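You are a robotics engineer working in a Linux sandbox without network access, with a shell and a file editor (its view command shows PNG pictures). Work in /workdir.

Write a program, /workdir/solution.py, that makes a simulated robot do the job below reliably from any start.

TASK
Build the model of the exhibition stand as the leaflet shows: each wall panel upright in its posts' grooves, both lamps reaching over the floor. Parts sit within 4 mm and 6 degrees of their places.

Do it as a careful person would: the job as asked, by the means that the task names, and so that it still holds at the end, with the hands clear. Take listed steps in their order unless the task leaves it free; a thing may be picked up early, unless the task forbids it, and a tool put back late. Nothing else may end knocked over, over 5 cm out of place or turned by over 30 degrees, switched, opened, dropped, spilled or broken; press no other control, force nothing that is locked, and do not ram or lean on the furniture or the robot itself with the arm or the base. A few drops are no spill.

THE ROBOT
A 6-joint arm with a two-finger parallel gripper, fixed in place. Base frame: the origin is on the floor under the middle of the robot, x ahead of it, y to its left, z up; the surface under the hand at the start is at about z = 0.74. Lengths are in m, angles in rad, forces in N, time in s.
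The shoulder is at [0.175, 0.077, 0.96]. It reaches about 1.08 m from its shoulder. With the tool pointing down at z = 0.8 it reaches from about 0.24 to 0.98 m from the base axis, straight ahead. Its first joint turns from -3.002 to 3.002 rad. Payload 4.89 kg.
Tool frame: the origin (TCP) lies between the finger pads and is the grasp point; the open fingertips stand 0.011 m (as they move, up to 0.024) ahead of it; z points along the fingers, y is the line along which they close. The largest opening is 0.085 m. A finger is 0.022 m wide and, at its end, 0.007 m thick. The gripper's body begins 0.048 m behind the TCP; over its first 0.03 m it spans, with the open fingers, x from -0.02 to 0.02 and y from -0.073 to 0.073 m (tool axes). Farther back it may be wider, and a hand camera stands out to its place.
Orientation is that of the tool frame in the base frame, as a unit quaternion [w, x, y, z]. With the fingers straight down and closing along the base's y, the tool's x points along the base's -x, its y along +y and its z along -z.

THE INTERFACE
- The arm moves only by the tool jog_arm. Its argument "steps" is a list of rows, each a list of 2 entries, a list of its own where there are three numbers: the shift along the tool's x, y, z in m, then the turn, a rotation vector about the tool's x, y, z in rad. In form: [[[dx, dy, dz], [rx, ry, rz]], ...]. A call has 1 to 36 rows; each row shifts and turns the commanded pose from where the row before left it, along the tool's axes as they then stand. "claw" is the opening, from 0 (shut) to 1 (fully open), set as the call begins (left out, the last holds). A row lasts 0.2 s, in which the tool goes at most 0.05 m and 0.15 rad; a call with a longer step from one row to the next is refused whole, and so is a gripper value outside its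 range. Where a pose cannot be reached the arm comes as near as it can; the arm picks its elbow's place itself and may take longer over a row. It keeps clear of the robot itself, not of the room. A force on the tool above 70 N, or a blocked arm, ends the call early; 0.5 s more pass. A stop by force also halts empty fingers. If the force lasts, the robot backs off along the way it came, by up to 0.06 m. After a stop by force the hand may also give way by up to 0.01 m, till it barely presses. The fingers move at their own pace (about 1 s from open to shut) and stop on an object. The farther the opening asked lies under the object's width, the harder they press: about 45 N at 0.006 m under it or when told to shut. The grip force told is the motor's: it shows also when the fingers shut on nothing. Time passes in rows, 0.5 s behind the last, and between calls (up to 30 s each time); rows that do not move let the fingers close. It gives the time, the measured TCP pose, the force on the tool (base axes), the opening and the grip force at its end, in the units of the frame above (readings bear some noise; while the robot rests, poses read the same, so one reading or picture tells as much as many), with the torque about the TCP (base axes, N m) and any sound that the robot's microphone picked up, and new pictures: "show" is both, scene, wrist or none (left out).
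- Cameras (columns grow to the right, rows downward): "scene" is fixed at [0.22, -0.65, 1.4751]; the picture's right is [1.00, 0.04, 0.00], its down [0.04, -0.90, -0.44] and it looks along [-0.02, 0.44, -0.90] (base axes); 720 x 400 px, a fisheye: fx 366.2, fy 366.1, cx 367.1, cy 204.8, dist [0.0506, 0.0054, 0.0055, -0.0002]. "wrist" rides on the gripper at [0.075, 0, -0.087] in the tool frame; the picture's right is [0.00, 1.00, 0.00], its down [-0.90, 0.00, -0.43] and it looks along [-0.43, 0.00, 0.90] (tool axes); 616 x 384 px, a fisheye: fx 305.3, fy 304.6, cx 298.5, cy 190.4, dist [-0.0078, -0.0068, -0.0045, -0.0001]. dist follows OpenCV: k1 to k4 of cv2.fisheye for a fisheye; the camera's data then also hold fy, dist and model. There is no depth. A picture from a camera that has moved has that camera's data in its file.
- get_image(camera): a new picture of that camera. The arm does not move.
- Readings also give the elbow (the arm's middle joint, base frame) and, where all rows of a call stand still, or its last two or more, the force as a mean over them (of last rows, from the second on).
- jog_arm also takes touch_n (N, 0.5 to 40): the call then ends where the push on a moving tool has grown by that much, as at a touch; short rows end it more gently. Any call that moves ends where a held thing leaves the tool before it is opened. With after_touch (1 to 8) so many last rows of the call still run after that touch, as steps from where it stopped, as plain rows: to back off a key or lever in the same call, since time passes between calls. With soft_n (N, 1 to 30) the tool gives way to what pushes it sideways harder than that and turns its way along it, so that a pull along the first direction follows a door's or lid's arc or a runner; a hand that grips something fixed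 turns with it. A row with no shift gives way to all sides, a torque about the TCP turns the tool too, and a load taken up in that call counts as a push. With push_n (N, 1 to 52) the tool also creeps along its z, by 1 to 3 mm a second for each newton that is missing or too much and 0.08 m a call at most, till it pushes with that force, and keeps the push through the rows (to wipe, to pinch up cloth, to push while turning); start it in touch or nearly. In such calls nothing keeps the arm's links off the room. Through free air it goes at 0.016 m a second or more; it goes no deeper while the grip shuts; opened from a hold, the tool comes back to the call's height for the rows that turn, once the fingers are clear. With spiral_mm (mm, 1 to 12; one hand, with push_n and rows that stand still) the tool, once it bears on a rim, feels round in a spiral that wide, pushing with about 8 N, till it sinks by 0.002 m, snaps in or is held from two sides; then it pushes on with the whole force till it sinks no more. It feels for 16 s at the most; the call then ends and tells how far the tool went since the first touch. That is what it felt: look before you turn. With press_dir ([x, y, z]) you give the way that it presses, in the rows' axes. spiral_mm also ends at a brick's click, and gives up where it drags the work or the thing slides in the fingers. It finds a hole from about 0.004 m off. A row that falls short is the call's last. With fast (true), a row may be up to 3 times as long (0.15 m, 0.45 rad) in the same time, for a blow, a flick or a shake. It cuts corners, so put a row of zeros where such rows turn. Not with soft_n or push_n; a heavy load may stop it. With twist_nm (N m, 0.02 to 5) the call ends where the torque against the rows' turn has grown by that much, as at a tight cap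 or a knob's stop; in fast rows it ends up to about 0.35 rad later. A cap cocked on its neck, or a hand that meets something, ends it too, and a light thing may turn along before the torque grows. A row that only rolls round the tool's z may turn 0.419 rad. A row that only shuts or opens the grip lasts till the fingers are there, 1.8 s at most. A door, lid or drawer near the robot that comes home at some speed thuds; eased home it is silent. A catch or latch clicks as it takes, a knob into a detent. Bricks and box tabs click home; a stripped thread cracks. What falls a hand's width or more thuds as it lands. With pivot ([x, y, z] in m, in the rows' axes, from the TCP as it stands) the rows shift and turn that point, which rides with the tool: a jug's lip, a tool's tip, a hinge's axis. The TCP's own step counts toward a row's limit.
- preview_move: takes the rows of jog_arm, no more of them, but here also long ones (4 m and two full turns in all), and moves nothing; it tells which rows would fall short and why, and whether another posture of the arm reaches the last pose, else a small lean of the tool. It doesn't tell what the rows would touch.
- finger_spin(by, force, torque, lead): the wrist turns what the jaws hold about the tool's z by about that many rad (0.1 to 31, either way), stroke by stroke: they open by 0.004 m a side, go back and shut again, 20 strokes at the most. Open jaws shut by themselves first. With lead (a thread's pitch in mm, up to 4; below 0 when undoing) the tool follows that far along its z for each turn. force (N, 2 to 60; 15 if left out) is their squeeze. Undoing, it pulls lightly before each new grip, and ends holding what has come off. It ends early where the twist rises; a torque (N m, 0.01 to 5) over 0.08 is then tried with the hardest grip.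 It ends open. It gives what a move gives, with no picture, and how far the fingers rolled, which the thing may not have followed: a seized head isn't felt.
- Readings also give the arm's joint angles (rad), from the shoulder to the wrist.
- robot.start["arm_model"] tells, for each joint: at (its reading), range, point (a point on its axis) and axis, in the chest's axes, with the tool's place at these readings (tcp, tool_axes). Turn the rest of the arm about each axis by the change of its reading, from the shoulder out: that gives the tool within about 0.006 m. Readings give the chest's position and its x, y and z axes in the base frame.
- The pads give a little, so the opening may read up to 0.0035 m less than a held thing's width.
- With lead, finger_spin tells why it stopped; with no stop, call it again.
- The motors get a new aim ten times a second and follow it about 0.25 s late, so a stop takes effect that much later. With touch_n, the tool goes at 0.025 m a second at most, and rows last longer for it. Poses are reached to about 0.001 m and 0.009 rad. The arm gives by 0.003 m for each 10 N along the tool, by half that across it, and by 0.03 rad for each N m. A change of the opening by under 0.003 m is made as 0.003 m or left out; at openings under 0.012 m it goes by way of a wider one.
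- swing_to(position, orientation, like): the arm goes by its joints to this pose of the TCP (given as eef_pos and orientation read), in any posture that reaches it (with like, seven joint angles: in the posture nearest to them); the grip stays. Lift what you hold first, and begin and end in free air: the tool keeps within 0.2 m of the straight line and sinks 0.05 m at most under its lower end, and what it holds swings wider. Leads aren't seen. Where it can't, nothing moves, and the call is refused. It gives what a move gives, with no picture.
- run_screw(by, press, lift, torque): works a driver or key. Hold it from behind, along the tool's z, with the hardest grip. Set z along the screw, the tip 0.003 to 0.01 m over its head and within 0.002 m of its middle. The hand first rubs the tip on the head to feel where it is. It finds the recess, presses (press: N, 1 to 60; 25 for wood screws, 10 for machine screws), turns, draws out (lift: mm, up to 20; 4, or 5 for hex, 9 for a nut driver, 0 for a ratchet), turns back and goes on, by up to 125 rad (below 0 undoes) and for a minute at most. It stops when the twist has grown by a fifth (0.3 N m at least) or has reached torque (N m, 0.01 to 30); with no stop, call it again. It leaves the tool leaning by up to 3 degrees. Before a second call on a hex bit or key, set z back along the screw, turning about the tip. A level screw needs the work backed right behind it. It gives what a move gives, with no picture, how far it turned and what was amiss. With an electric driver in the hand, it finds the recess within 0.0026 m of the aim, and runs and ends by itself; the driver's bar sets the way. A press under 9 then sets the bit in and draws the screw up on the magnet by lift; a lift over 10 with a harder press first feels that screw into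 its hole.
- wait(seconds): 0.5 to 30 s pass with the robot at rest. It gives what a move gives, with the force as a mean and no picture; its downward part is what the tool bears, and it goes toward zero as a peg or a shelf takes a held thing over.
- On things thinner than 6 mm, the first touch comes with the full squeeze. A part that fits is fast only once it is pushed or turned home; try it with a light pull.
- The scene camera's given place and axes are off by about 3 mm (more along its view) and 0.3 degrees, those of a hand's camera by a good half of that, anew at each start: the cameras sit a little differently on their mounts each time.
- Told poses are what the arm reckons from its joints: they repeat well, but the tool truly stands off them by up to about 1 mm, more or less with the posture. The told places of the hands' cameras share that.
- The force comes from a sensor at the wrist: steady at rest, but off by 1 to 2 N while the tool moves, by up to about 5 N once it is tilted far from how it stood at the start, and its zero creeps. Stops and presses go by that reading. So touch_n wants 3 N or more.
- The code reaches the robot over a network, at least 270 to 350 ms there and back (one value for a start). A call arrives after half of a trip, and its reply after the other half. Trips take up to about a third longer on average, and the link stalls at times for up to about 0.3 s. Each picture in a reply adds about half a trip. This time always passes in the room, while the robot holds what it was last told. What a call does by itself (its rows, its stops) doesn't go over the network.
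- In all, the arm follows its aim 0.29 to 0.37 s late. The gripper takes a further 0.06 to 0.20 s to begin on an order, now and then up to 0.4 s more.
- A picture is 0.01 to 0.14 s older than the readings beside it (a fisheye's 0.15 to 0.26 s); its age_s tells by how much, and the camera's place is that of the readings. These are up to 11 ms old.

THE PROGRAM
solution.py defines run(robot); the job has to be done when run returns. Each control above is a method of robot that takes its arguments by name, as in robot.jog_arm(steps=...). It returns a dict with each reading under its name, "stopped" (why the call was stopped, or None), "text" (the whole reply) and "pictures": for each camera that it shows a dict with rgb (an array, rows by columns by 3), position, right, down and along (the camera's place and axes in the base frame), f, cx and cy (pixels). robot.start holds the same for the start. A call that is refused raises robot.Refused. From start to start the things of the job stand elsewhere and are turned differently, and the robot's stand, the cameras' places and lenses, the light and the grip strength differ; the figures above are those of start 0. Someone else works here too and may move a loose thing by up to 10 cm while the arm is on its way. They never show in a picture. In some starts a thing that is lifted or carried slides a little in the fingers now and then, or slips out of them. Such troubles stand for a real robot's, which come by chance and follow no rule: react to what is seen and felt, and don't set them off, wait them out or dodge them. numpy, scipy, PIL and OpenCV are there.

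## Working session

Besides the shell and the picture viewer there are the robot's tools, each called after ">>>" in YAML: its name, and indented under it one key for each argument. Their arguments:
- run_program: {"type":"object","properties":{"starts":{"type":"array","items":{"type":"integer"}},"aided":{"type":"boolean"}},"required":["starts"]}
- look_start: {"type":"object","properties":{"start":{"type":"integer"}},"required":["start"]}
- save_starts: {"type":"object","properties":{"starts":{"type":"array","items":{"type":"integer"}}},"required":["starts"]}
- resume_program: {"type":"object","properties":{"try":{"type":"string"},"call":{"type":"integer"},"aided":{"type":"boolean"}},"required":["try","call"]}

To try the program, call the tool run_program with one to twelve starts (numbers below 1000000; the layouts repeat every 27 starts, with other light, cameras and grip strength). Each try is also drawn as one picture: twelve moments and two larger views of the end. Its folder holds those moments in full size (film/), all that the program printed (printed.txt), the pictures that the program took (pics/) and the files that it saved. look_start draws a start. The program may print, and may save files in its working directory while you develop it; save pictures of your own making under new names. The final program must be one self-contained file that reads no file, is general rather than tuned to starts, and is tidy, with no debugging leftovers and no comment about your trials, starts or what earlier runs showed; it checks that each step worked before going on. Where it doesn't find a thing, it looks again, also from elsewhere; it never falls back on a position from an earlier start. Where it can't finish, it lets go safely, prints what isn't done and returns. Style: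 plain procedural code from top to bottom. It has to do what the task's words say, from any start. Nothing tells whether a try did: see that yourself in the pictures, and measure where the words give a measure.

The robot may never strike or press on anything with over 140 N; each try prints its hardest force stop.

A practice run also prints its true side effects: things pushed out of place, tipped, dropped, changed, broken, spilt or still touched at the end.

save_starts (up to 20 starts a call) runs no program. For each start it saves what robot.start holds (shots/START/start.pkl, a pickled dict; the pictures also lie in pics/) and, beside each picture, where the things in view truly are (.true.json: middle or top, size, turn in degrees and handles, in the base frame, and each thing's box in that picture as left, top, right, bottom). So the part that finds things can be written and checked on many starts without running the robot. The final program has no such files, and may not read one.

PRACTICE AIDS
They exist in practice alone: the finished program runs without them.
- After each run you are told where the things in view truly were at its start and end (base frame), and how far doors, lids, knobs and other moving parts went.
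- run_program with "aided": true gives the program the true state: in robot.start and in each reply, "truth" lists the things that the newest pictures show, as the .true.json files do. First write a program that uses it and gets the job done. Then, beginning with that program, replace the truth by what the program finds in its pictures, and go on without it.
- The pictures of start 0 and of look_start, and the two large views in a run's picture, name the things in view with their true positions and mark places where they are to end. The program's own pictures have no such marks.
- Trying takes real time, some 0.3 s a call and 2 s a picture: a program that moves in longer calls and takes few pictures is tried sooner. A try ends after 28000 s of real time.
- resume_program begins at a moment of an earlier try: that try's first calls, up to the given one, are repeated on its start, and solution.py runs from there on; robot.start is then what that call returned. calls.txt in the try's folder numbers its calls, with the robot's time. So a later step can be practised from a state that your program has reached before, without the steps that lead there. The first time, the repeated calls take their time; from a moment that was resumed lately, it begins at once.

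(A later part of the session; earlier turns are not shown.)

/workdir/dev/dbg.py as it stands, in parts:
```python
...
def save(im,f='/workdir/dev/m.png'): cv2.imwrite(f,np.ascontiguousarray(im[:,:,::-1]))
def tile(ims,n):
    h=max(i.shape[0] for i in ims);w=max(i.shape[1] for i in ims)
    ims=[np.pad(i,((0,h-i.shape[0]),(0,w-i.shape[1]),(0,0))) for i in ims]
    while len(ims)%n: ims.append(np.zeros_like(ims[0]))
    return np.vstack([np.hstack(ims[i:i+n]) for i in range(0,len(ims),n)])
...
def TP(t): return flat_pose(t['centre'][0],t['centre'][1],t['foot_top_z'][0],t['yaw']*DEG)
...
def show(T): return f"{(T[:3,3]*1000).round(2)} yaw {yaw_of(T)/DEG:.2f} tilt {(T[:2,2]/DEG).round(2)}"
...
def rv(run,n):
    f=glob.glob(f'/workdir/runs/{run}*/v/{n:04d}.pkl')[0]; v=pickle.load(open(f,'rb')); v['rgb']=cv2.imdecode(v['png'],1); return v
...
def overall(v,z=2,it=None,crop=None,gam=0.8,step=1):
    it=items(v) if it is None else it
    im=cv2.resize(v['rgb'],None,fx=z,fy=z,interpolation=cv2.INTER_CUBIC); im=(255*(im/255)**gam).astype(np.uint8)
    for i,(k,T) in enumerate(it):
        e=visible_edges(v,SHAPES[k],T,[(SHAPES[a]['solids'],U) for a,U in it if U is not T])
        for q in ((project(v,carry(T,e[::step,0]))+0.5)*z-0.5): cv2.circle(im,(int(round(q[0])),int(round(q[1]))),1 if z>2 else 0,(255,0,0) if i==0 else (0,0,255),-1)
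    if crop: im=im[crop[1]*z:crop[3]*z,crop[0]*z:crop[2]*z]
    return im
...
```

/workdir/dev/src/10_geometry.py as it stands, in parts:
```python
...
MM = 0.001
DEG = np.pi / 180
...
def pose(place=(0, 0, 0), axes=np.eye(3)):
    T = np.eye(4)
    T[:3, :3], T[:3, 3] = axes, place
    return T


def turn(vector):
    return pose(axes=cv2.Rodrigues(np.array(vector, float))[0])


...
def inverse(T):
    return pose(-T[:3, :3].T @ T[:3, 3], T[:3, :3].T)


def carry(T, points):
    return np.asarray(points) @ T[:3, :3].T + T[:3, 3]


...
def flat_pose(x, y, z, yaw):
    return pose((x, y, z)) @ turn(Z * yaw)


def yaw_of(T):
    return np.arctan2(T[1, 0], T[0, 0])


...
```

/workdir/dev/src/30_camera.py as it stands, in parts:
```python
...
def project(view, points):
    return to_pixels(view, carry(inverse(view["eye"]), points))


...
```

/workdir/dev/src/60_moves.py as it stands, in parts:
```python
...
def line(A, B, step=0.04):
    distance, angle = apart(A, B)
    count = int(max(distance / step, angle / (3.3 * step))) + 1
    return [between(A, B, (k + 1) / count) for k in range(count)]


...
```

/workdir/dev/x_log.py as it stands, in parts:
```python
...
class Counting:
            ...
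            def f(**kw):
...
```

>>> run_program:
  starts: [271,277,282,284,291,272,310,286,287,281]
  aided: true

```text
start 271: the program ran to its end; ended at 945 s after 335 calls; force stops 0; side effects: none; picture: runs/026_start271/film.png
truly, at the start (base frame, m): model floor middle [0.504, 0.555, 0.754], turned -45.0 degrees; grooved post middle [0.668, 0.414, 0.821], turned -45.0 degrees; grooved post middle [0.704, 0.378, 0.821], turned -45.0 degrees; grooved post middle [0.704, 0.449, 0.821], turned -45.0 degrees; grooved post middle [0.739, 0.414, 0.821], turned -45.0 degrees; grooved post middle [0.739, 0.484, 0.821], turned -45.0 degrees; grooved post middle [0.774, 0.449, 0.821], turned -45.0 degrees; white wall panel middle [0.206, 0.73, 0.804], turned -45.0 degrees; orange wall panel middle [0.249, 0.772, 0.804], turned -45.0 degrees; teal wall panel middle [0.291, 0.815, 0.804], turned -45.0 degrees; purple wall panel middle [0.331, 0.854, 0.804], turned -45.0 degrees; model counter middle [0.588, 0.319, 0.766], turned 40.0 degrees; model plinth middle [0.77, 0.335, 0.765], turned 94.0 degrees; model tower middle [0.582, 0.241, 0.778], turned -53.0 degrees; model table middle [0.808, 0.202, 0.769], turned 108.0 degrees; fascia beam middle [0.373, 0.462, 0.751], turned -51.0 degrees
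truly, at the end (base frame, m): model floor middle [0.504, 0.555, 0.754], turned -45.0 degrees; grooved post middle [0.602, 0.587, 0.823], turned 45.0 degrees; grooved post middle [0.536, 0.392, 0.823], turned 45.0 degrees; grooved post middle [0.667, 0.521, 0.823], turned -45.0 degrees; grooved post middle [0.342, 0.589, 0.823], turned -45.0 degrees; grooved post middle [0.473, 0.718, 0.823], turned -45.0 degrees; grooved post middle [0.538, 0.652, 0.823], turned -45.0 degrees; white wall panel middle [0.57, 0.62, 0.828], turned 134.0 degrees; orange wall panel middle [0.634, 0.554, 0.828], turned 135.0 degrees; teal wall panel middle [0.506, 0.685, 0.828], turned -45.0 degrees; purple wall panel middle [0.408, 0.654, 0.828], turned -135.0 degrees; model counter middle [0.521, 0.474, 0.788], turned -45.0 degrees; model plinth middle [0.466, 0.644, 0.787], turned 45.0 degrees; model tower middle [0.589, 0.519, 0.8], turned 45.0 degrees; model table middle [0.448, 0.563, 0.791], turned 159.0 degrees; fascia beam middle [0.439, 0.49, 0.9], turned 135.0 degrees
The stand is built.

start 277: the program ran to its end; ended at 984 s after 367 calls; force stops 0; side effects: none; picture: runs/026_start277/film.png
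truly, at the start (base frame, m): model floor middle [0.41, 0.591, 0.754], turned -43.0 degrees; grooved post middle [0.562, 0.449, 0.821], turned -45.0 degrees; grooved post middle [0.598, 0.414, 0.821], turned -45.0 degrees; grooved post middle [0.598, 0.484, 0.821], turned -45.0 degrees; grooved post middle [0.633, 0.449, 0.821], turned -45.0 degrees; grooved post middle [0.633, 0.52, 0.821], turned -45.0 degrees; grooved post middle [0.668, 0.484, 0.821], turned -45.0 degrees; white wall panel middle [0.1, 0.765, 0.804], turned -45.0 degrees; orange wall panel middle [0.143, 0.807, 0.804], turned -45.0 degrees; teal wall panel middle [0.185, 0.85, 0.804], turned -45.0 degrees; purple wall panel middle [0.225, 0.89, 0.804], turned -45.0 degrees; model counter middle [0.414, 0.34, 0.766], turned -102.0 degrees; model plinth middle [0.7, 0.364, 0.765], turned 140.0 degrees; model tower middle [0.479, 0.285, 0.778], turned 159.0 degrees; model table middle [0.74, 0.421, 0.769], turned -5.0 degrees; fascia beam middle [0.209, 0.538, 0.751], turned -46.0 degrees
truly, at the end (base frame, m): model floor middle [0.41, 0.591, 0.754], turned -43.0 degrees; grooved post middle [0.574, 0.563, 0.823], turned 47.0 degrees; grooved post middle [0.447, 0.429, 0.823], turned 47.0 degrees; grooved post middle [0.507, 0.626, 0.823], turned -43.0 degrees; grooved post middle [0.247, 0.619, 0.823], turned -43.0 degrees; grooved post middle [0.373, 0.752, 0.823], turned -43.0 degrees; grooved post middle [0.44, 0.689, 0.823], turned -43.0 degrees; white wall panel middle [0.473, 0.657, 0.828], turned -43.0 degrees; orange wall panel middle [0.54, 0.595, 0.828], turned 137.0 degrees; teal wall panel middle [0.406, 0.721, 0.828], turned -43.0 degrees; purple wall panel middle [0.31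, 0.685, 0.828], turned -133.0 degrees; model counter middle [0.43, 0.51, 0.788], turned 136.0 degrees; model plinth middle [0.369, 0.678, 0.787], turned -43.0 degrees; model tower middle [0.496, 0.557, 0.8], turned 47.0 degrees; model table middle [0.353, 0.596, 0.791], turned 4.0 degrees; fascia beam middle [0.347, 0.524, 0.9], turned 137.0 degrees
The stand is built.

start 282: the program ran to its end; ended at 949 s after 343 calls; force stops 0; side effects: none; picture: runs/026_start282/film.png
truly, at the start (base frame, m): model floor middle [0.561, 0.52, 0.754], turned 141.0 degrees; grooved post middle [0.704, 0.378, 0.821], turned -45.0 degrees; grooved post middle [0.739, 0.343, 0.821], turned -45.0 degrees; grooved post middle [0.739, 0.414, 0.821], turned -45.0 degrees; grooved post middle [0.774, 0.378, 0.821], turned -45.0 degrees; grooved post middle [0.774, 0.449, 0.821], turned -45.0 degrees; grooved post middle [0.81, 0.414, 0.821], turned -45.0 degrees; white wall panel middle [0.242, 0.694, 0.804], turned -45.0 degrees; orange wall panel middle [0.284, 0.737, 0.804], turned -45.0 degrees; teal wall panel middle [0.327, 0.779, 0.804], turned -45.0 degrees; purple wall panel middle [0.366, 0.819, 0.804], turned -45.0 degrees; model counter middle [0.623, 0.211, 0.766], turned 24.0 degrees; model plinth middle [0.716, 0.2, 0.765], turned -117.0 degrees; model tower middle [0.862, 0.214, 0.778], turned -33.0 degrees; model table middle [0.873, 0.345, 0.769], turned 45.0 degrees; fascia beam middle [0.408, 0.413, 0.751], turned -51.0 degrees
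truly, at the end (base frame, m): model floor middle [0.561, 0.52, 0.754], turned 141.0 degrees; grooved post middle [0.539, 0.419, 0.823], turned 51.0 degrees; grooved post middle [0.467, 0.477, 0.823], turned 51.0 degrees; grooved post middle [0.611, 0.362, 0.823], turned -39.0 degrees; grooved post middle [0.396, 0.534, 0.823], turned -39.0 degrees; grooved post middle [0.726, 0.506, 0.823], turned -39.0 degrees; grooved post middle [0.511, 0.678, 0.823], turned -39.0 degrees; white wall panel middle [0.504, 0.448, 0.828], turned 142.0 degrees; orange wall panel middle [0.431, 0.506, 0.828], turned 141.0 degrees; teal wall panel middle [0.574, 0.391, 0.828], turned 141.0 degrees; purple wall panel middle [0.668, 0.433, 0.828], turned -129.0 degrees; model counter middle [0.534, 0.599, 0.788], turned -39.0 degrees; model plinth middle [0.61, 0.437, 0.787], turned 142.0 degrees; model tower middle [0.473, 0.546, 0.8], turned -38.0 degrees; model table middle [0.618, 0.519, 0.791], turned 35.0 degrees; fascia beam middle [0.619, 0.592, 0.9], turned 141.0 degrees
Trouble: the lamp was not where it had been.
The stand is built.

start 284: the program ran to its end; ended at 878 s after 318 calls; force stops 0; side effects: none; picture: runs/026_start284/film.png
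truly, at the start (base frame, m): model floor middle [0.532, 0.538, 0.754], turned -53.0 degrees; grooved post middle [0.704, 0.378, 0.821], turned -45.0 degrees; grooved post middle [0.739, 0.343, 0.821], turned -45.0 degrees; grooved post middle [0.739, 0.414, 0.821], turned -45.0 degrees; grooved post middle [0.774, 0.378, 0.821], turned -45.0 degrees; grooved post middle [0.774, 0.449, 0.821], turned -45.0 degrees; grooved post middle [0.81, 0.414, 0.821], turned -45.0 degrees; white wall panel middle [0.242, 0.694, 0.804], turned -45.0 degrees; orange wall panel middle [0.284, 0.737, 0.804], turned -45.0 degrees; teal wall panel middle [0.327, 0.779, 0.804], turned -45.0 degrees; purple wall panel middle [0.366, 0.819, 0.804], turned -45.0 degrees; model counter middle [0.712, 0.236, 0.766], turned -149.0 degrees; model plinth middle [0.61, 0.266, 0.765], turned 156.0 degrees; model tower middle [0.826, 0.497, 0.778], turned 103.0 degrees; model table middle [0.611, 0.2, 0.769], turned -45.0 degrees; fascia beam middle [0.375, 0.444, 0.751], turned -47.0 degrees
truly, at the end (base frame, m): model floor middle [0.532, 0.538, 0.754], turned -53.0 degrees; grooved post middle [0.688, 0.483, 0.823], turned 37.0 degrees; grooved post middle [0.54, 0.373, 0.823], turned 37.0 degrees; grooved post middle [0.633, 0.557, 0.823], turned -53.0 degrees; grooved post middle [0.375, 0.594, 0.823], turned -53.0 degrees; grooved post middle [0.523, 0.704, 0.823], turned -54.0 degrees; grooved post middle [0.578, 0.63, 0.823], turned -53.0 degrees; white wall panel middle [0.606, 0.594, 0.828], turned -54.0 degrees; orange wall panel middle [0.66, 0.52, 0.828], turned 127.0 degrees; teal wall panel middle [0.551, 0.667, 0.828], turned -53.0 degrees; purple wall panel middle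 [0.449, 0.649, 0.828], turned -143.0 degrees; model counter middle [0.537, 0.456, 0.788], turned 127.0 degrees; model plinth middle [0.506, 0.632, 0.787], turned 126.0 degrees; model tower middle [0.61, 0.491, 0.8], turned 126.0 degrees; model table middle [0.476, 0.553, 0.791], turned -13.0 degrees; fascia beam middle [0.458, 0.484, 0.9], turned -53.0 degrees
The stand is built.

start 291: the program ran to its end; ended at 950 s after 328 calls; force stops 0; side effects: none; picture: runs/026_start291/film.png
truly, at the start (base frame, m): model floor middle [0.55, 0.582, 0.754], turned 148.0 degrees; grooved post middle [0.704, 0.378, 0.821], turned -45.0 degrees; grooved post middle [0.739, 0.343, 0.821], turned -45.0 degrees; grooved post middle [0.739, 0.414, 0.821], turned -45.0 degrees; grooved post middle [0.774, 0.378, 0.821], turned -45.0 degrees; grooved post middle [0.774, 0.449, 0.821], turned -45.0 degrees; grooved post middle [0.81, 0.414, 0.821], turned -45.0 degrees; white wall panel middle [0.242, 0.694, 0.804], turned -45.0 degrees; orange wall panel middle [0.284, 0.737, 0.804], turned -45.0 degrees; teal wall panel middle [0.327, 0.779, 0.804], turned -45.0 degrees; purple wall panel middle [0.366, 0.819, 0.804], turned -45.0 degrees; model counter middle [0.619, 0.301, 0.766], turned 150.0 degrees; model plinth middle [0.707, 0.28, 0.765], turned -34.0 degrees; model tower middle [0.864, 0.372, 0.778], turned -107.0 degrees; model table middle [0.926, 0.225, 0.769], turned -115.0 degrees; fascia beam middle [0.445, 0.383, 0.751], turned -47.0 degrees
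truly, at the end (base frame, m): model floor middle [0.55, 0.582, 0.754], turned 148.0 degrees; grooved post middle [0.541, 0.479, 0.823], turned 58.0 degrees; grooved post middle [0.385, 0.577, 0.823], turned 58.0 degrees; grooved post middle [0.619, 0.431, 0.823], turned -32.0 degrees; grooved post middle [0.463, 0.528, 0.823], turned -32.0 degrees; grooved post middle [0.716, 0.587, 0.823], turned -32.0 degrees; grooved post middle [0.482, 0.733, 0.823], turned -32.0 degrees; white wall panel middle [0.503, 0.503, 0.828], turned 148.0 degrees; orange wall panel middle [0.424, 0.553, 0.828], turned 148.0 degrees; teal wall panel middle [0.58, 0.455, 0.828], turned 148.0 degrees; purple wall panel middle [0.667, 0.508, 0.828], turned -122.0 degrees; model counter middle [0.514, 0.657, 0.788], turned 148.0 degrees; model plinth middle [0.608, 0.504, 0.787], turned -32.0 degrees; model tower middle [0.46, 0.597, 0.8], turned 148.0 degrees; model table middle [0.607, 0.588, 0.791], turned -87.0 degrees; fascia beam middle [0.599, 0.66, 0.9], turned -32.0 degrees
Trouble: the arm did not arrive: it fell short.
The stand is built.

start 272: the program ran to its end; ended at 1095 s after 373 calls; force stops 0; side effects: none; picture: runs/026_start272/film.png
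truly, at the start (base frame, m): model floor middle [0.546, 0.641, 0.754], turned -52.0 degrees; grooved post middle [0.704, 0.449, 0.821], turned -45.0 degrees; grooved post middle [0.739, 0.414, 0.821], turned -45.0 degrees; grooved post middle [0.739, 0.484, 0.821], turned -45.0 degrees; grooved post middle [0.774, 0.449, 0.821], turned -45.0 degrees; grooved post middle [0.774, 0.52, 0.821], turned -45.0 degrees; grooved post middle [0.81, 0.484, 0.821], turned -45.0 degrees; white wall panel middle [0.242, 0.765, 0.804], turned -45.0 degrees; orange wall panel middle [0.284, 0.807, 0.804], turned -45.0 degrees; teal wall panel middle [0.327, 0.85, 0.804], turned -45.0 degrees; purple wall panel middle [0.366, 0.89, 0.804], turned -45.0 degrees; model counter middle [0.689, 0.341, 0.766], turned -120.0 degrees; model plinth middle [0.567, 0.304, 0.765], turned -37.0 degrees; model tower middle [0.36, 0.525, 0.778], turned -59.0 degrees; model table middle [0.555, 0.361, 0.769], turned 147.0 degrees; fascia beam middle [0.431, 0.524, 0.751], turned -45.0 degrees
truly, at the end (base frame, m): model floor middle [0.521, 0.611, 0.754], turned -51.0 degrees; grooved post middle [0.679, 0.56, 0.823], turned 39.0 degrees; grooved post middle [0.535, 0.446, 0.823], turned 39.0 degrees; grooved post middle [0.622, 0.632, 0.823], turned -52.0 degrees; grooved post middle [0.363, 0.661, 0.823], turned -51.0 degrees; grooved post middle [0.507, 0.776, 0.823], turned -51.0 degrees; grooved post middle [0.564, 0.704, 0.823], turned -51.0 degrees; white wall panel middle [0.593, 0.669, 0.828], turned -51.0 degrees; orange wall panel middle [0.65, 0.597, 0.828], turned 129.0 degrees; teal wall panel middle [0.536, 0.74, 0.828], turned -51.0 degrees; purple wall panel middle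 [0.435, 0.718, 0.828], turned -141.0 degrees; model counter middle [0.53, 0.528, 0.788], turned 129.0 degrees; model plinth middle [0.492, 0.703, 0.787], turned -51.0 degrees; model tower middle [0.601, 0.566, 0.8], turned -52.0 degrees; model table middle [0.466, 0.624, 0.791], turned -177.0 degrees; fascia beam middle [0.449, 0.554, 0.9], turned -51.0 degrees
The stand is built.

start 310: the program ran to its end; ended at 1733 s after 827 calls; force stops 0; side effects: none; picture: runs/026_start310/film.png
truly, at the start (base frame, m): model floor middle [0.524, 0.663, 0.754], turned 122.0 degrees; grooved post middle [0.668, 0.484, 0.821], turned -45.0 degrees; grooved post middle [0.704, 0.449, 0.821], turned -45.0 degrees; grooved post middle [0.704, 0.52, 0.821], turned -45.0 degrees; grooved post middle [0.739, 0.484, 0.821], turned -45.0 degrees; grooved post middle [0.739, 0.555, 0.821], turned -45.0 degrees; grooved post middle [0.774, 0.52, 0.821], turned -45.0 degrees; white wall panel middle [0.206, 0.8, 0.804], turned -45.0 degrees; orange wall panel middle [0.249, 0.843, 0.804], turned -45.0 degrees; teal wall panel middle [0.291, 0.885, 0.804], turned -45.0 degrees; purple wall panel middle [0.331, 0.925, 0.804], turned -45.0 degrees; model counter middle [0.779, 0.207, 0.766], turned 50.0 degrees; model plinth middle [0.569, 0.321, 0.765], turned -143.0 degrees; model tower middle [0.579, 0.392, 0.778], turned -97.0 degrees; model table middle [0.732, 0.302, 0.769], turned 3.0 degrees; fascia beam middle [0.346, 0.539, 0.751], turned 124.0 degrees
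truly, at the end (base frame, m): model floor middle [0.524, 0.663, 0.754], turned 122.0 degrees; grooved post middle [0.529, 0.829, 0.823], turned -58.0 degrees; grooved post middle [0.675, 0.595, 0.823], turned -58.0 degrees; grooved post middle [0.373, 0.731, 0.823], turned -58.0 degrees; grooved post middle [0.422, 0.653, 0.823], turned -58.0 degrees; grooved post middle [0.471, 0.575, 0.823], turned 32.0 degrees; grooved post middle [0.52, 0.497, 0.823], turned -58.0 degrees; white wall panel middle [0.446, 0.615, 0.828], turned -58.0 degrees; orange wall panel middle [0.397, 0.691, 0.828], turned -58.0 degrees; teal wall panel middle [0.495, 0.537, 0.828], turned -58.0 degrees; purple wall panel middle [0.33, 0.924, 0.804], turned -45.0 degrees; model counter middle [0.526, 0.746, 0.788], turned 122.0 degrees; model plinth middle [0.542, 0.568, 0.787], turned -58.0 degrees; model tower middle [0.449, 0.716, 0.8], turned -58.0 degrees; model table middle [0.578, 0.643, 0.791], turned 31.0 degrees; fascia beam middle [0.346, 0.539, 0.751], turned 124.0 degrees
Trouble: the purple panel does not go in.
Trouble: the arm did not arrive: it fell short.
Trouble: row 10 steps farther than a row can; nothing moved.
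Trouble: the purple panel does not go in.
Trouble: the arm did not arrive: it fell short.
Trouble: the arm did not arrive: it fell short.
Trouble: the arm did not arrive: it fell short.
Trouble: the arm did not arrive: it fell short.
Trouble: the arm did not arrive: it fell short.
Trouble: the arm did not arrive: it fell short.
Trouble: the arm did not arrive: it fell short.
Trouble: the arm did not arrive: it fell short.
Not done: purple panel, lamp, lamp, beam.

start 286: the program ran to its end; ended at 905 s after 323 calls; force stops 0; side effects: none; picture: runs/026_start286/film.png
truly, at the start (base frame, m): model floor middle [0.692, -0.348, 0.754], turned 45.0 degrees; grooved post middle [0.52, -0.491, 0.821], turned -135.0 degrees; grooved post middle [0.484, -0.527, 0.821], turned -135.0 degrees; grooved post middle [0.555, -0.527, 0.821], turned -135.0 degrees; grooved post middle [0.52, -0.562, 0.821], turned -135.0 degrees; grooved post middle [0.591, -0.562, 0.821], turned -135.0 degrees; grooved post middle [0.555, -0.597, 0.821], turned -135.0 degrees; white wall panel middle [0.836, -0.029, 0.804], turned -135.0 degrees; orange wall panel middle [0.878, -0.072, 0.804], turned -135.0 degrees; teal wall panel middle [0.921, -0.114, 0.804], turned -135.0 degrees; purple wall panel middle [0.96, -0.154, 0.804], turned -135.0 degrees; model counter middle [0.622, -0.592, 0.766], turned -116.0 degrees; model plinth middle [0.373, -0.456, 0.765], turned 167.0 degrees; model tower middle [0.443, -0.71, 0.778], turned -45.0 degrees; model table middle [0.476, -0.421, 0.769], turned 38.0 degrees; fascia beam middle [0.635, -0.134, 0.751], turned 38.0 degrees
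truly, at the end (base frame, m): model floor middle [0.692, -0.348, 0.754], turned 45.0 degrees; grooved post middle [0.659, -0.251, 0.823], turned 135.0 degrees; grooved post middle [0.594, -0.316, 0.823], turned 45.0 degrees; grooved post middle [0.724, -0.185, 0.823], turned -135.0 degrees; grooved post middle [0.529, -0.381, 0.823], turned 135.0 degrees; grooved post middle [0.854, -0.315, 0.823], turned -135.0 degrees; grooved post middle [0.659, -0.511, 0.823], turned 45.0 degrees; white wall panel middle [0.627, -0.283, 0.828], turned -135.0 degrees; orange wall panel middle [0.692, -0.218, 0.828], turned -135.0 degrees; teal wall panel middle [0.561, -0.349, 0.828], turned 45.0 degrees; purple wall panel middle [0.593, -0.446, 0.828], turned 135.0 degrees; model counter middle [0.773, -0.33, 0.788], turned 45.0 degrees; model plinth middle [0.603, -0.387, 0.787], turned -45.0 degrees; model tower middle [0.727, -0.263, 0.8], turned -135.0 degrees; model table middle [0.685, -0.404, 0.791], turned -73.0 degrees; fascia beam middle [0.757, -0.413, 0.9], turned 45.0 degrees
The stand is built.

start 287: the program ran to its end; ended at 1139 s after 370 calls; force stops 0; side effects: none; picture: runs/026_start287/film.png
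truly, at the start (base frame, m): model floor middle [0.47, 0.698, 0.754], turned -39.0 degrees; grooved post middle [0.633, 0.52, 0.821], turned -45.0 degrees; grooved post middle [0.668, 0.485, 0.821], turned -45.0 degrees; grooved post middle [0.668, 0.555, 0.821], turned -45.0 degrees; grooved post middle [0.703, 0.52, 0.821], turned -45.0 degrees; grooved post middle [0.703, 0.591, 0.821], turned -45.0 degrees; grooved post middle [0.739, 0.555, 0.821], turned -45.0 degrees; white wall panel middle [0.171, 0.836, 0.804], turned -45.0 degrees; orange wall panel middle [0.213, 0.878, 0.804], turned -45.0 degrees; teal wall panel middle [0.256, 0.921, 0.804], turned -45.0 degrees; purple wall panel middle [0.295, 0.96, 0.804], turned -45.0 degrees; model counter middle [0.808, 0.523, 0.766], turned -91.0 degrees; model plinth middle [0.479, 0.43, 0.765], turned -119.0 degrees; model tower middle [0.576, 0.408, 0.778], turned 104.0 degrees; model table middle [0.704, 0.282, 0.769], turned 48.0 degrees; fascia beam middle [0.312, 0.596, 0.751], turned 144.0 degrees
truly, at the end (base frame, m): model floor middle [0.448, 0.665, 0.754], turned -38.0 degrees; grooved post middle [0.613, 0.651, 0.823], turned 51.0 degrees; grooved post middle [0.499, 0.507, 0.823], turned 52.0 degrees; grooved post middle [0.541, 0.708, 0.823], turned -38.0 degrees; grooved post middle [0.282, 0.678, 0.823], turned -38.0 degrees; grooved post middle [0.396, 0.822, 0.823], turned -39.0 degrees; grooved post middle [0.469, 0.765, 0.823], turned -38.0 degrees; white wall panel middle [0.505, 0.737, 0.828], turned 142.0 degrees; orange wall panel middle [0.577, 0.68, 0.828], turned 142.0 degrees; teal wall panel middle [0.433, 0.794, 0.828], turned -38.0 degrees; purple wall panel middle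 [0.339, 0.75, 0.828], turned -128.0 degrees; model counter middle [0.475, 0.586, 0.788], turned 142.0 degrees; model plinth middle [0.399, 0.748, 0.787], turned -38.0 degrees; model tower middle [0.536, 0.64, 0.8], turned 52.0 degrees; model table middle [0.39, 0.665, 0.791], turned 97.0 degrees; fascia beam middle [0.39, 0.593, 0.9], turned -38.0 degrees
The stand is built.

start 281: the program ran to its end; ended at 948 s after 357 calls; force stops 0; side effects: none; picture: runs/026_start281/film.png
truly, at the start (base frame, m): model floor middle [0.525, 0.555, 0.754], turned -49.0 degrees; grooved post middle [0.703, 0.379, 0.821], turned -45.0 degrees; grooved post middle [0.739, 0.343, 0.821], turned -45.0 degrees; grooved post middle [0.739, 0.414, 0.821], turned -45.0 degrees; grooved post middle [0.774, 0.379, 0.821], turned -45.0 degrees; grooved post middle [0.774, 0.449, 0.821], turned -45.0 degrees; grooved post middle [0.809, 0.414, 0.821], turned -45.0 degrees; white wall panel middle [0.242, 0.694, 0.804], turned -45.0 degrees; orange wall panel middle [0.284, 0.737, 0.804], turned -45.0 degrees; teal wall panel middle [0.326, 0.779, 0.804], turned -45.0 degrees; purple wall panel middle [0.366, 0.819, 0.804], turned -45.0 degrees; model counter middle [0.87, 0.497, 0.766], turned -40.0 degrees; model plinth middle [0.764, 0.119, 0.765], turned 95.0 degrees; model tower middle [0.757, 0.214, 0.778], turned 110.0 degrees; model table middle [0.865, 0.145, 0.769], turned 168.0 degrees; fascia beam middle [0.541, 0.312, 0.751], turned 135.0 degrees
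truly, at the end (base frame, m): model floor middle [0.525, 0.555, 0.754], turned -49.0 degrees; grooved post middle [0.685, 0.511, 0.823], turned 41.0 degrees; grooved post middle [0.546, 0.391, 0.823], turned 41.0 degrees; grooved post middle [0.625, 0.581, 0.823], turned -49.0 degrees; grooved post middle [0.365, 0.6, 0.823], turned -49.0 degrees; grooved post middle [0.505, 0.72, 0.823], turned -49.0 degrees; grooved post middle [0.565, 0.65, 0.823], turned -49.0 degrees; white wall panel middle [0.595, 0.616, 0.828], turned 131.0 degrees; orange wall panel middle [0.655, 0.546, 0.828], turned 131.0 degrees; teal wall panel middle [0.535, 0.686, 0.828], turned -49.0 degrees; purple wall panel middle [0.435, 0.66, 0.828], turned -139.0 degrees; model counter middle [0.537, 0.473, 0.788], turned 131.0 degrees; model plinth middle [0.493, 0.646, 0.787], turned 131.0 degrees; model tower middle [0.607, 0.514, 0.8], turned -139.0 degrees; model table middle [0.469, 0.566, 0.791], turned -151.0 degrees; fascia beam middle [0.456, 0.495, 0.9], turned -49.0 degrees
The stand is built.
```

```bash
cd /workdir/dev; python3 lg.py 026 600; grep -n "plan purple" ../runs/026_start310/log.txt | head -3; grep -A42 -m1 "plan purple" ../runs/026_start310/log.txt | cut -c1-150
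```

```text
026_start271 [335] END 1429 takes 18 | 18:conf-post8/0.5 19:lampcost5.8 25:aside-lamp 259:orangehold0.91/6/0 279:purplehold0.84/22/-0 297:lamphold0.6/3/0
026_start272 [373] END 1620 takes 19 | 19:lampcost8.9 25:aside-lamp 42:aside-beam 52:DRAW 96:towerhold0.74/7/-0
026_start277 [367] END 1466 takes 18 | 25:aside-lamp
026_start281 [357] END 1330 takes 17 | 18:conf-post8/0.54 18:conf-post8/0.38 67:plinthmiss4 113:counterhold0.61/-0/4
026_start282 [343] END 1439 takes 19 | 19:lampcost6.1 24:aside-lamp 293:conf-lamp1/0.06 296:conf-lamp3/0.14 296:T(the lamp was not where it had been)
026_start284 [318] END 1391 takes 18 | 18:conf-post8/0.53 18:conf-post8/0.52 18:conf-post8/0.54 18:conf-post8/0.54 18:conf-white8/0.53 19:lampcost5.2 25:aside-lamp 57:towerhold0.82/3/0 244:orangehold0.83/26/-0
026_start286 [323] END 1364 takes 18 | 24:aside-post
026_start287 [370] END 1697 takes 19 | 19:lampcost6.9 25:aside-lamp 40:aside-beam 51:DRAW 86:towerhold0.91/16/-3 150:posthold0.76/28/0 214:posthold0.73/3/0 246:tealhold0.78/9/-0 298:purplecost7.3
026_start291 [328] END 1373 takes 18 | 98:T(the arm did not arrive: it fell short) 189:lampcost8.8 194:aside-lamp
026_start310 [827] END 2653 takes 19 | 152:postmiss2 375:T(the purple panel does not go in) 375:aside-purple 386:T(the arm did not arrive: it fell short) 386:aside-purple 446:purplemiss22 455:aside-purple 566:purplehold0.35/11/-1 601:T(the purple panel does not go in) 601:aside-purple 615:T(the arm did not arrive: it fell short) 615:aside-purple 707:purplemiss27 715:T(the arm did not arrive: it fell short) 715:aside-purple 717:T(the arm did not arrive: it fell short) 717:aside-purple 719:T(the arm did not arrive: it fell short) 719:aside-purple 721:purplehold0.8/1/8 730:purplecost5.6 735:T(the arm did not arrive: it fell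 short) 735
169:[269]   plan purple panel 2.3 [-36.03   0.   105.79] [  0. 150.   0.] 0.021
283:[449]   plan purple panel 2.5 [-35.36   0.   106.03] [  0. 170.   0.] 0.021
294:[469]   plan purple panel 3.7 [-36.03   0.   105.79] [  0. 150.   0.] 0.021
[269]   plan purple panel 2.3 [-36.03   0.   105.79] [  0. 150.   0.] 0.021
[270]   confirm purple panel 1 0.82 [1.77 1.02 2.48] [-0.3  -0.33 -0.53]
[274]   took 2.9 [-0.75  0.    0.93] [0. 0. 0.]
[277]   hold 0.84 [ 0.29  0.49 -0.41] [0.16 0.53 0.09]
[277]   floor True 0.88 [ 0.48 -0.25  0.18] [-0.06  0.   -0.03]
[277]   seat [-0.38 -0.04 -0.  ] [0. 0. 0.]
[279]   steer 1 [ 0.42 -0.3  -1.12] [-0.15 -0.22 -0.15]
[281]   hold 0.63 [-12.19  -0.05 -19.29] [-0.01  1.04  0.02]
[281]   POKE purple panel False [ -1.13  -0.44 149.47] [-0.13  0.82 -0.16] [0.6, -1.2, 0.6]
[284]   hold 0.82 [ 7.82 -0.01 12.51] [-0.01  2.05  0.01]
[284]   floor True 0.95 [-0.41  0.19 -0.26] [0.03 0.11 0.06]
[284]   seat [-0.57 -0.15 -0.  ] [0. 0. 0.]
[286]   steer 1 [ 0.03  0.05 -0.58] [-0.23 -0.33  0.01]
[287]   POKE purple panel False [  0.91   0.39 131.66] [-0.09 -1.02  0.12] [0.1, -1.8, 2.0]
[290]   hold 0.82 [-0.62  0.02  0.45] [ 0.01  0.67 -0.01]
[290]   floor True 0.87 [ 0.75  2.21 -0.71] [ 0.02 -0.09  0.06]
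[290]   seat [-0.15 -0.77 -0.  ] [0. 0. 0.]
[292]   steer 1 [ 0.01  0.23 -0.26] [-0.05 -0.13 -0.07]
[293]   POKE purple panel False [  1.27   0.66 131.47] [ 0.07 -0.65 -0.12] [0.2, -1.9, 1.3]
[296]   hold 0.83 [0.07 0.06 0.23] [ 0.06 -0.05 -0.03]
[296]   floor True 0.88 [-0.87 -2.02  0.9 ] [-0.03  0.05 -0.04]
[296]   seat [-0.39  0.   -0.  ] [0. 0. 0.]
[298]   steer 1 [-0.61  0.11 -0.09] [ 0.15 -0.18  0.04]
[300]   hold 0.8 [-0.64 -0.   -1.24] [-0.05  0.15  0.03]
[300]   POKE purple panel False [  0.45   0.56 131.1 ] [ 0.26 -0.8   0.01] [0.5, -1.7, 2.9]
[303]   hold 0.75 [ 0.23 -0.   -0.16] [ 0.09 -0.05 -0.06]
[303]   floor True 0.95 [0.1  0.04 0.15] [ 0.02 -0.02 -0.06]
[303]   seat [-0.33  0.02 -0.  ] [0. 0. 0.]
[305]   steer 1 [-0.05 -0.39 -0.93] [-0.4  -0.04  0.07]
[306]   POKE purple panel False [ -0.14  -0.97 131.45] [-0.15 -0.48  0.07] [-0.3, -2.0, 1.8]
[309]   hold 0.75 [-0.2   0.01  0.52] [ 0.03  0.29 -0.02]
[309]   floor True 0.95 [0.27 0.01 0.15] [-0.02  0.    0.14]
[309]   seat [-0.51 -0.   -0.  ] [0. 0. 0.]
[312]   steer 2 [-0.21  0.36  0.01] [-0.03  0.26 -0.06]
[313]   POKE purple panel False [  1.3   -0.21 130.51] [ 0.05 -0.37 -0.12] [0.1, -1.7, 1.6]
[316]   hold 0.77 [-0.01 -0.05  0.  ] [-0.05 -0.05  0.03]
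[316]   floor True 0.92 [-0.21  0.01 -0.3 ] [ 0.01  0.03 -0.06]
[316]   seat [-0.46 -0.05 -0.  ] [0. 0. 0.]
[319]   steer 2 [-0.07 -0.44 -0.34] [ 0.22  0.01 -0.05]
[320]   POKE purple panel False [  2.15   0.85 130.71] [ 0.4  -0.68 -0.04] [0.4, -1.2, 2.3]
[323]   hold 0.82 [-0.03  0.    0.22] [-0.05  0.03  0.04]
[323]   floor True 0.88 [-0.51  0.2  -0.25] [ 0.07 -0.03 -0.13]
[323]   seat [-0.3  -0.04 -0.  ] [0. 0. 0.]
```

```bash
cd /workdir/dev; cat > t65.py <<'E'
from dbg import *
run='026_start310'
ims=[]
for n in (277,281,284,290,296,300,303,309):
    v=rv(run,n); T=v['tool']@v['hold']
    F=[T for k,T,h in v['things'] if k=='floor'][0]
    t=[t for t in v['truth'] if t['name']=='purple wall panel']; f=[t for t in v['truth'] if t['name']=='model floor'][0]
    TF=TP(f)
    if t: print(n,'true',(carry(inverse(TF),np.array(t[0]['centre']))*1e3).round(1),t[0]['yaw']-f['yaw'],t[0]['tilt'],t[0]['foot_top_z'],'est',(carry(inverse(F),carry(T,Z*.06))*1e3).round(1),round((yaw_of(T)-yaw_of(F))/DEG,1), show(F))
    print('   posts',[((carry(inverse(TF),np.array(t['centre']))*1e3).round(0)[:2].tolist(),t['tilt']) for t in v['truth'] if t['name']=='grooved post'])
    if n in (277,281,290,300): ims.append(overall(v,1.5 and 2)[::1,::1])
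save(cv2.resize(tile(ims,2),None,fx=.75,fy=.75,interpolation=cv2.INTER_AREA))
E
OMP_NUM_THREADS=1 python3 t65.py; sed -n '/^27[5-9] /p;/^28[0-9] /p;/^29[0-3] /p' ../runs/026_start310/jogs.txt | cut -c1-170
```

```text
277 true [-122.4    2.2  239. ] -270.0 0 [0.919, 1.039] est [-122.9    0.4  239.3] -90.1 [523.74 662.97 740.07] yaw 122.01 tilt [0.01 0.02]
   posts [([138.0, -92.0], 0), ([-138.0, -92.0], 0), ([138.0, 92.0], 0), ([46.0, 92.0], 0), ([-46.0, 92.0], 0), ([-138.0, 92.0], 0)]
281 true [-138.8    0.6  215. ] -270.0 0 [0.895, 1.016] est [-138.3    0.5  215.3] -90.2 [524.35 663.03 740.11] yaw 121.98 tilt [-0.02  0.07]
   posts [([138.0, -92.0], 0), ([-138.0, -92.0], 0), ([138.0, 92.0], 0), ([46.0, 92.0], 0), ([-46.0, 92.0], 0), ([-138.0, 92.0], 0)]
284 true [-131.5    0.8  225. ] -270.0 1 [0.903, 1.026] est [-132.     1.3  246.3] -90.3 [524.35 663.03 740.11] yaw 121.98 tilt [-0.02  0.07]
   posts [([138.0, -92.0], 0), ([-138.0, -92.0], 0), ([138.0, 92.0], 0), ([46.0, 92.0], 0), ([-47.0, 92.0], 0), ([-138.0, 92.0], 0)]
290 true [-155.1   -1.   234. ] -270.0 4 [0.908, 1.039] est [-155.1    0.3  240.1] -89.9 [523.72 662.88 739.92] yaw 122.05 tilt [0.08 0.1 ]
   posts [([138.0, -92.0], 0), ([-138.0, -92.0], 0), ([138.0, 92.0], 0), ([46.0, 92.0], 0), ([-47.0, 92.0], 0), ([-138.0, 92.0], 0)]
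296 true [-119.2   -2.1  233. ] -270.0 4 [0.907, 1.039] est [-121.3    0.2  239.5] -90.0 [523.1  665.1  739.26] yaw 122.11 tilt [0.02 0.04]
   posts [([138.0, -92.0], 0), ([-138.0, -92.0], 0), ([138.0, 92.0], 0), ([46.0, 92.0], 0), ([-47.0, 92.0], 0), ([-138.0, 92.0], 0)]
300 true [-137.1   -0.4  212. ] -270.0 5 [0.885, 1.019] est [-137.7    0.5  217.8] -90.0 [523.51 662.96 740.09] yaw 122.06 tilt [0.04 0.09]
   posts [([138.0, -92.0], 0), ([-138.0, -93.0], 0), ([138.0, 92.0], 0), ([46.0, 92.0], 0), ([-47.0, 92.0], 0), ([-138.0, 92.0], 0)]
303 true [-118.2   -0.4  232. ] -270.0 4 [0.906, 1.038] est [-118.3    0.5  238.7] -90.0 [523.51 662.96 740.09] yaw 122.06 tilt [0.04 0.09]
   posts [([138.0, -92.0], 0), ([-138.0, -92.0], 0), ([138.0, 92.0], 0), ([46.0, 92.0], 0), ([-47.0, 92.0], 0), ([-138.0, 92.0], 0)]
309 true [-118.7   -1.3  232. ] -270.0 4 [0.907, 1.038] est [-119.1    0.4  239.1] -89.9 [523.7  663.13 740.3 ] yaw 122.00 tilt [0.04 0.05]
   posts [([138.0, -92.0], 0), ([-138.0, -92.0], 0), ([138.0, 92.0], 0), ([46.0, 92.0], 0), ([-47.0, 92.0], 0), ([-138.0, 92.0], 0)]
275 21 {} [0.5578, 0.5394, 1.0643] [0.1, -0.5, -0.4] [0.08, 0.06, 0.02] 0.0029 
276 11 {'touch_n': 5} [0.5582, 0.5399, 1.0238] [0.2, -1.1, 0.7] [0.1, 0.13, 0.06] 0.0029 
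277 4 {'show': 'wrist'} [0.5583, 0.5399, 1.024] [0.4, -1.2, 0.6] [0.12, 0.15, 0.08] 0.0029 
278 3 {} [0.5675, 0.527, 1.0131] [-0.1, 0.1, 0.2] [-0.04, 0.05, -0.02] 0.0029 
279 1 {} [0.5678, 0.5271, 1.0067] [0.4, -1.1, 0.5] [0.1, 0.15, 0.08] 0.0029 
280 7 {'touch_n': 4} [0.5677, 0.5271, 1.0001] [0.9, -0.5, 0.3] [0.05, 0.2, 0.07] 0.0029 
281 4 {'show': 'wrist'} [0.5676, 0.527, 1.0001] [0.6, -1.2, 0.6] [0.13, 0.18, 0.1] 0.0029 
282 1 {} [0.5676, 0.527, 0.9947] [0.1, -0.9, 0.9] [0.08, 0.15, 0.06] 0.0029 
283 6 {'touch_n': 5} [0.5645, 0.5318, 0.9976] [2.1, -2.5, 0.7] [0.0, 0.1, 0.12] 0.0032 stopped in row 4: the force on the tool changed by as much a
284 5 {'show': 'wrist'} [0.5635, 0.532, 1.0087] [0.3, -1.2, -0.1] [0.14, 0.11, 0.06] 0.0029 
285 2 {} [0.5659, 0.5264, 1.0057] [0.7, -0.8, 0.4] [0.07, 0.18, 0.07] 0.0029 
286 1 {} [0.566, 0.5265, 0.9989] [0.9, -0.7, 0.7] [0.04, 0.24, 0.08] 0.0029 
287 7 {'touch_n': 4} [0.5661, 0.5267, 0.9957] [0.1, -1.8, 2.0] [0.23, 0.02, 0.11] 0.0029 stopped in row 7: the force on the tool changed by as much a
288 2 {} [0.566, 0.5266, 1.0081] [-0.3, -1.0, 0.3] [0.08, 0.06, 0.03] 0.0029 
289 5 {'touch_n': 5} [0.5761, 0.5124, 1.0164] [-0.5, -1.6, 0.2] [0.16, 0.04, 0.06] 0.0029 
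290 4 {'show': 'wrist'} [0.5761, 0.5122, 1.0165] [-0.3, -1.4, 0.4] [0.13, 0.08, 0.07] 0.0029 
291 3 {} [0.566, 0.5277, 1.0044] [0.4, -1.7, 1.1] [0.16, 0.21, 0.11] 0.0029 
292 1 {} [0.5656, 0.5285, 0.9986] [0.3, -1.1, 0.4] [0.11, 0.13, 0.07] 0.0029 
293 7 {'touch_n': 4} [0.5661, 0.5286, 0.995] [0.2, -1.9, 1.3] [0.24, 0.03, 0.09] 0.0029 stopped in row 7: the force on the tool changed by as much a
```

View /workdir/dev/m.png

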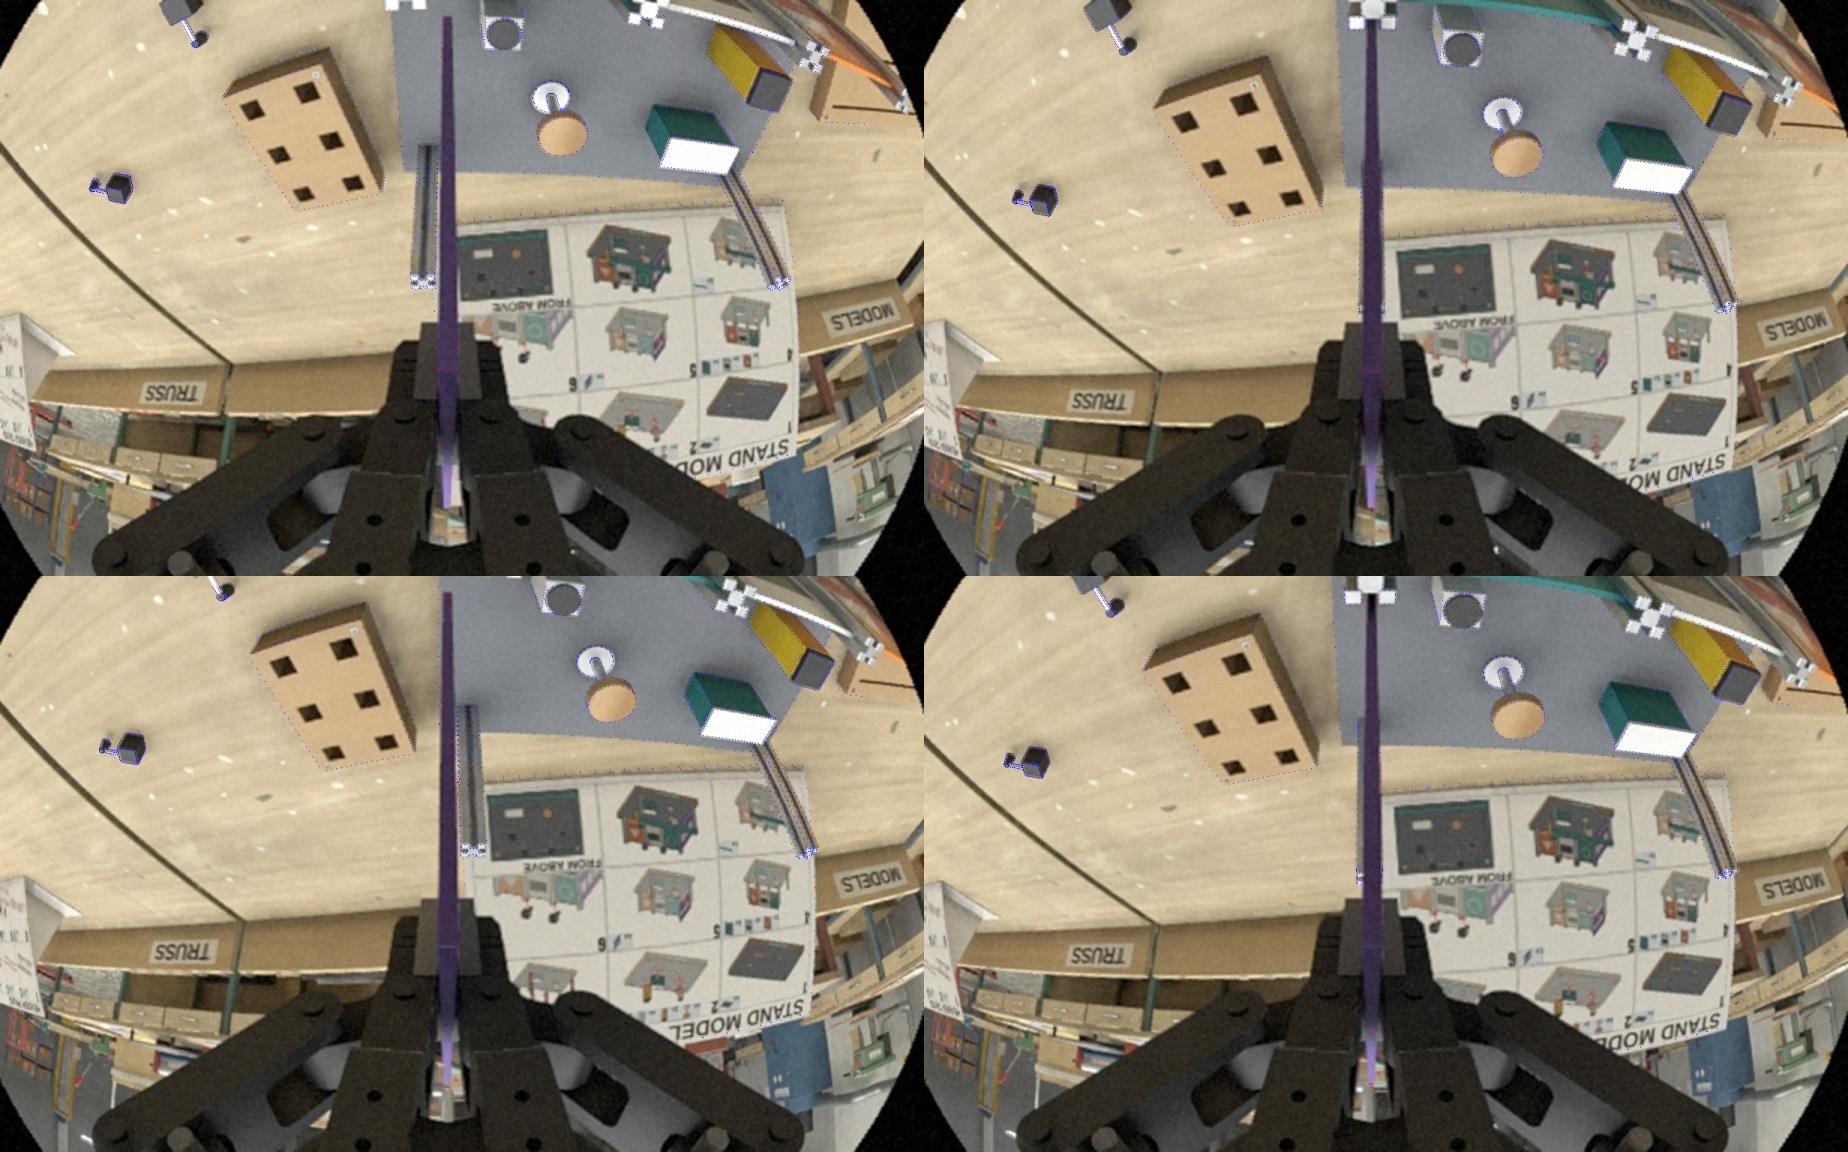

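```bash
cd /workdir/dev; cat > t66.py <<'E'
from dbg import *
run='026_start310'
ims=[]
for n in (277,281,284,290,296,303,309):
    v=rv(run,n); T=v['tool']@v['hold']
    t=[t for t in v['truth'] if t['name']=='purple wall panel'][0]
    tilt=np.arcsin((t['foot_top_z'][1]-t['foot_top_z'][0]-0.120)/0.175)
    eye=carry(inverse(T),v['eye'][:3,3]); s=np.sign(eye[0])
    U=flat_pose(*t['centre'],yaw_of(T))@turn(Y*-s*tilt)@pose(-Z*.06)
    z=5; im=cv2.resize(v['rgb'],None,fx=z,fy=z,interpolation=cv2.INTER_CUBIC); im=(255*(im/255)**.6).astype(np.uint8)
    for P,c,dx in ((T,(255,0,0),-1),(U,(0,255,0),1)):
        for q in (project(v,carry(P,np.array([(s*87.5,0,0),(s*87.5,0,120),(-s*87.5,0,120)])*MM))+.5)*z-.5:
            cv2.line(im,(int(q[0]+dx*45),int(q[1])),(int(q[0]+dx*80),int(q[1])),c,1)
    ims.append(np.vstack([im[a*z:b*z,275*z:323*z] for a,b in ((0,40),(215,275),(320,355))]))
    print(n,(eye*1e3).round(),round(tilt/DEG,1))
save(tile(ims,7))
E
OMP_NUM_THREADS=1 python3 t66.py
```

```text
277 [-146.    0.  146.] -0.0
281 [-146.   -0.  145.] 0.3
284 [-147.   -0.  120.] 1.0
290 [-149.   -0.  131.] 3.6
296 [-150.   -0.  130.] 3.9
303 [-150.   -0.  128.] 3.9
309 [-150.   -0.  129.] 3.6
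```

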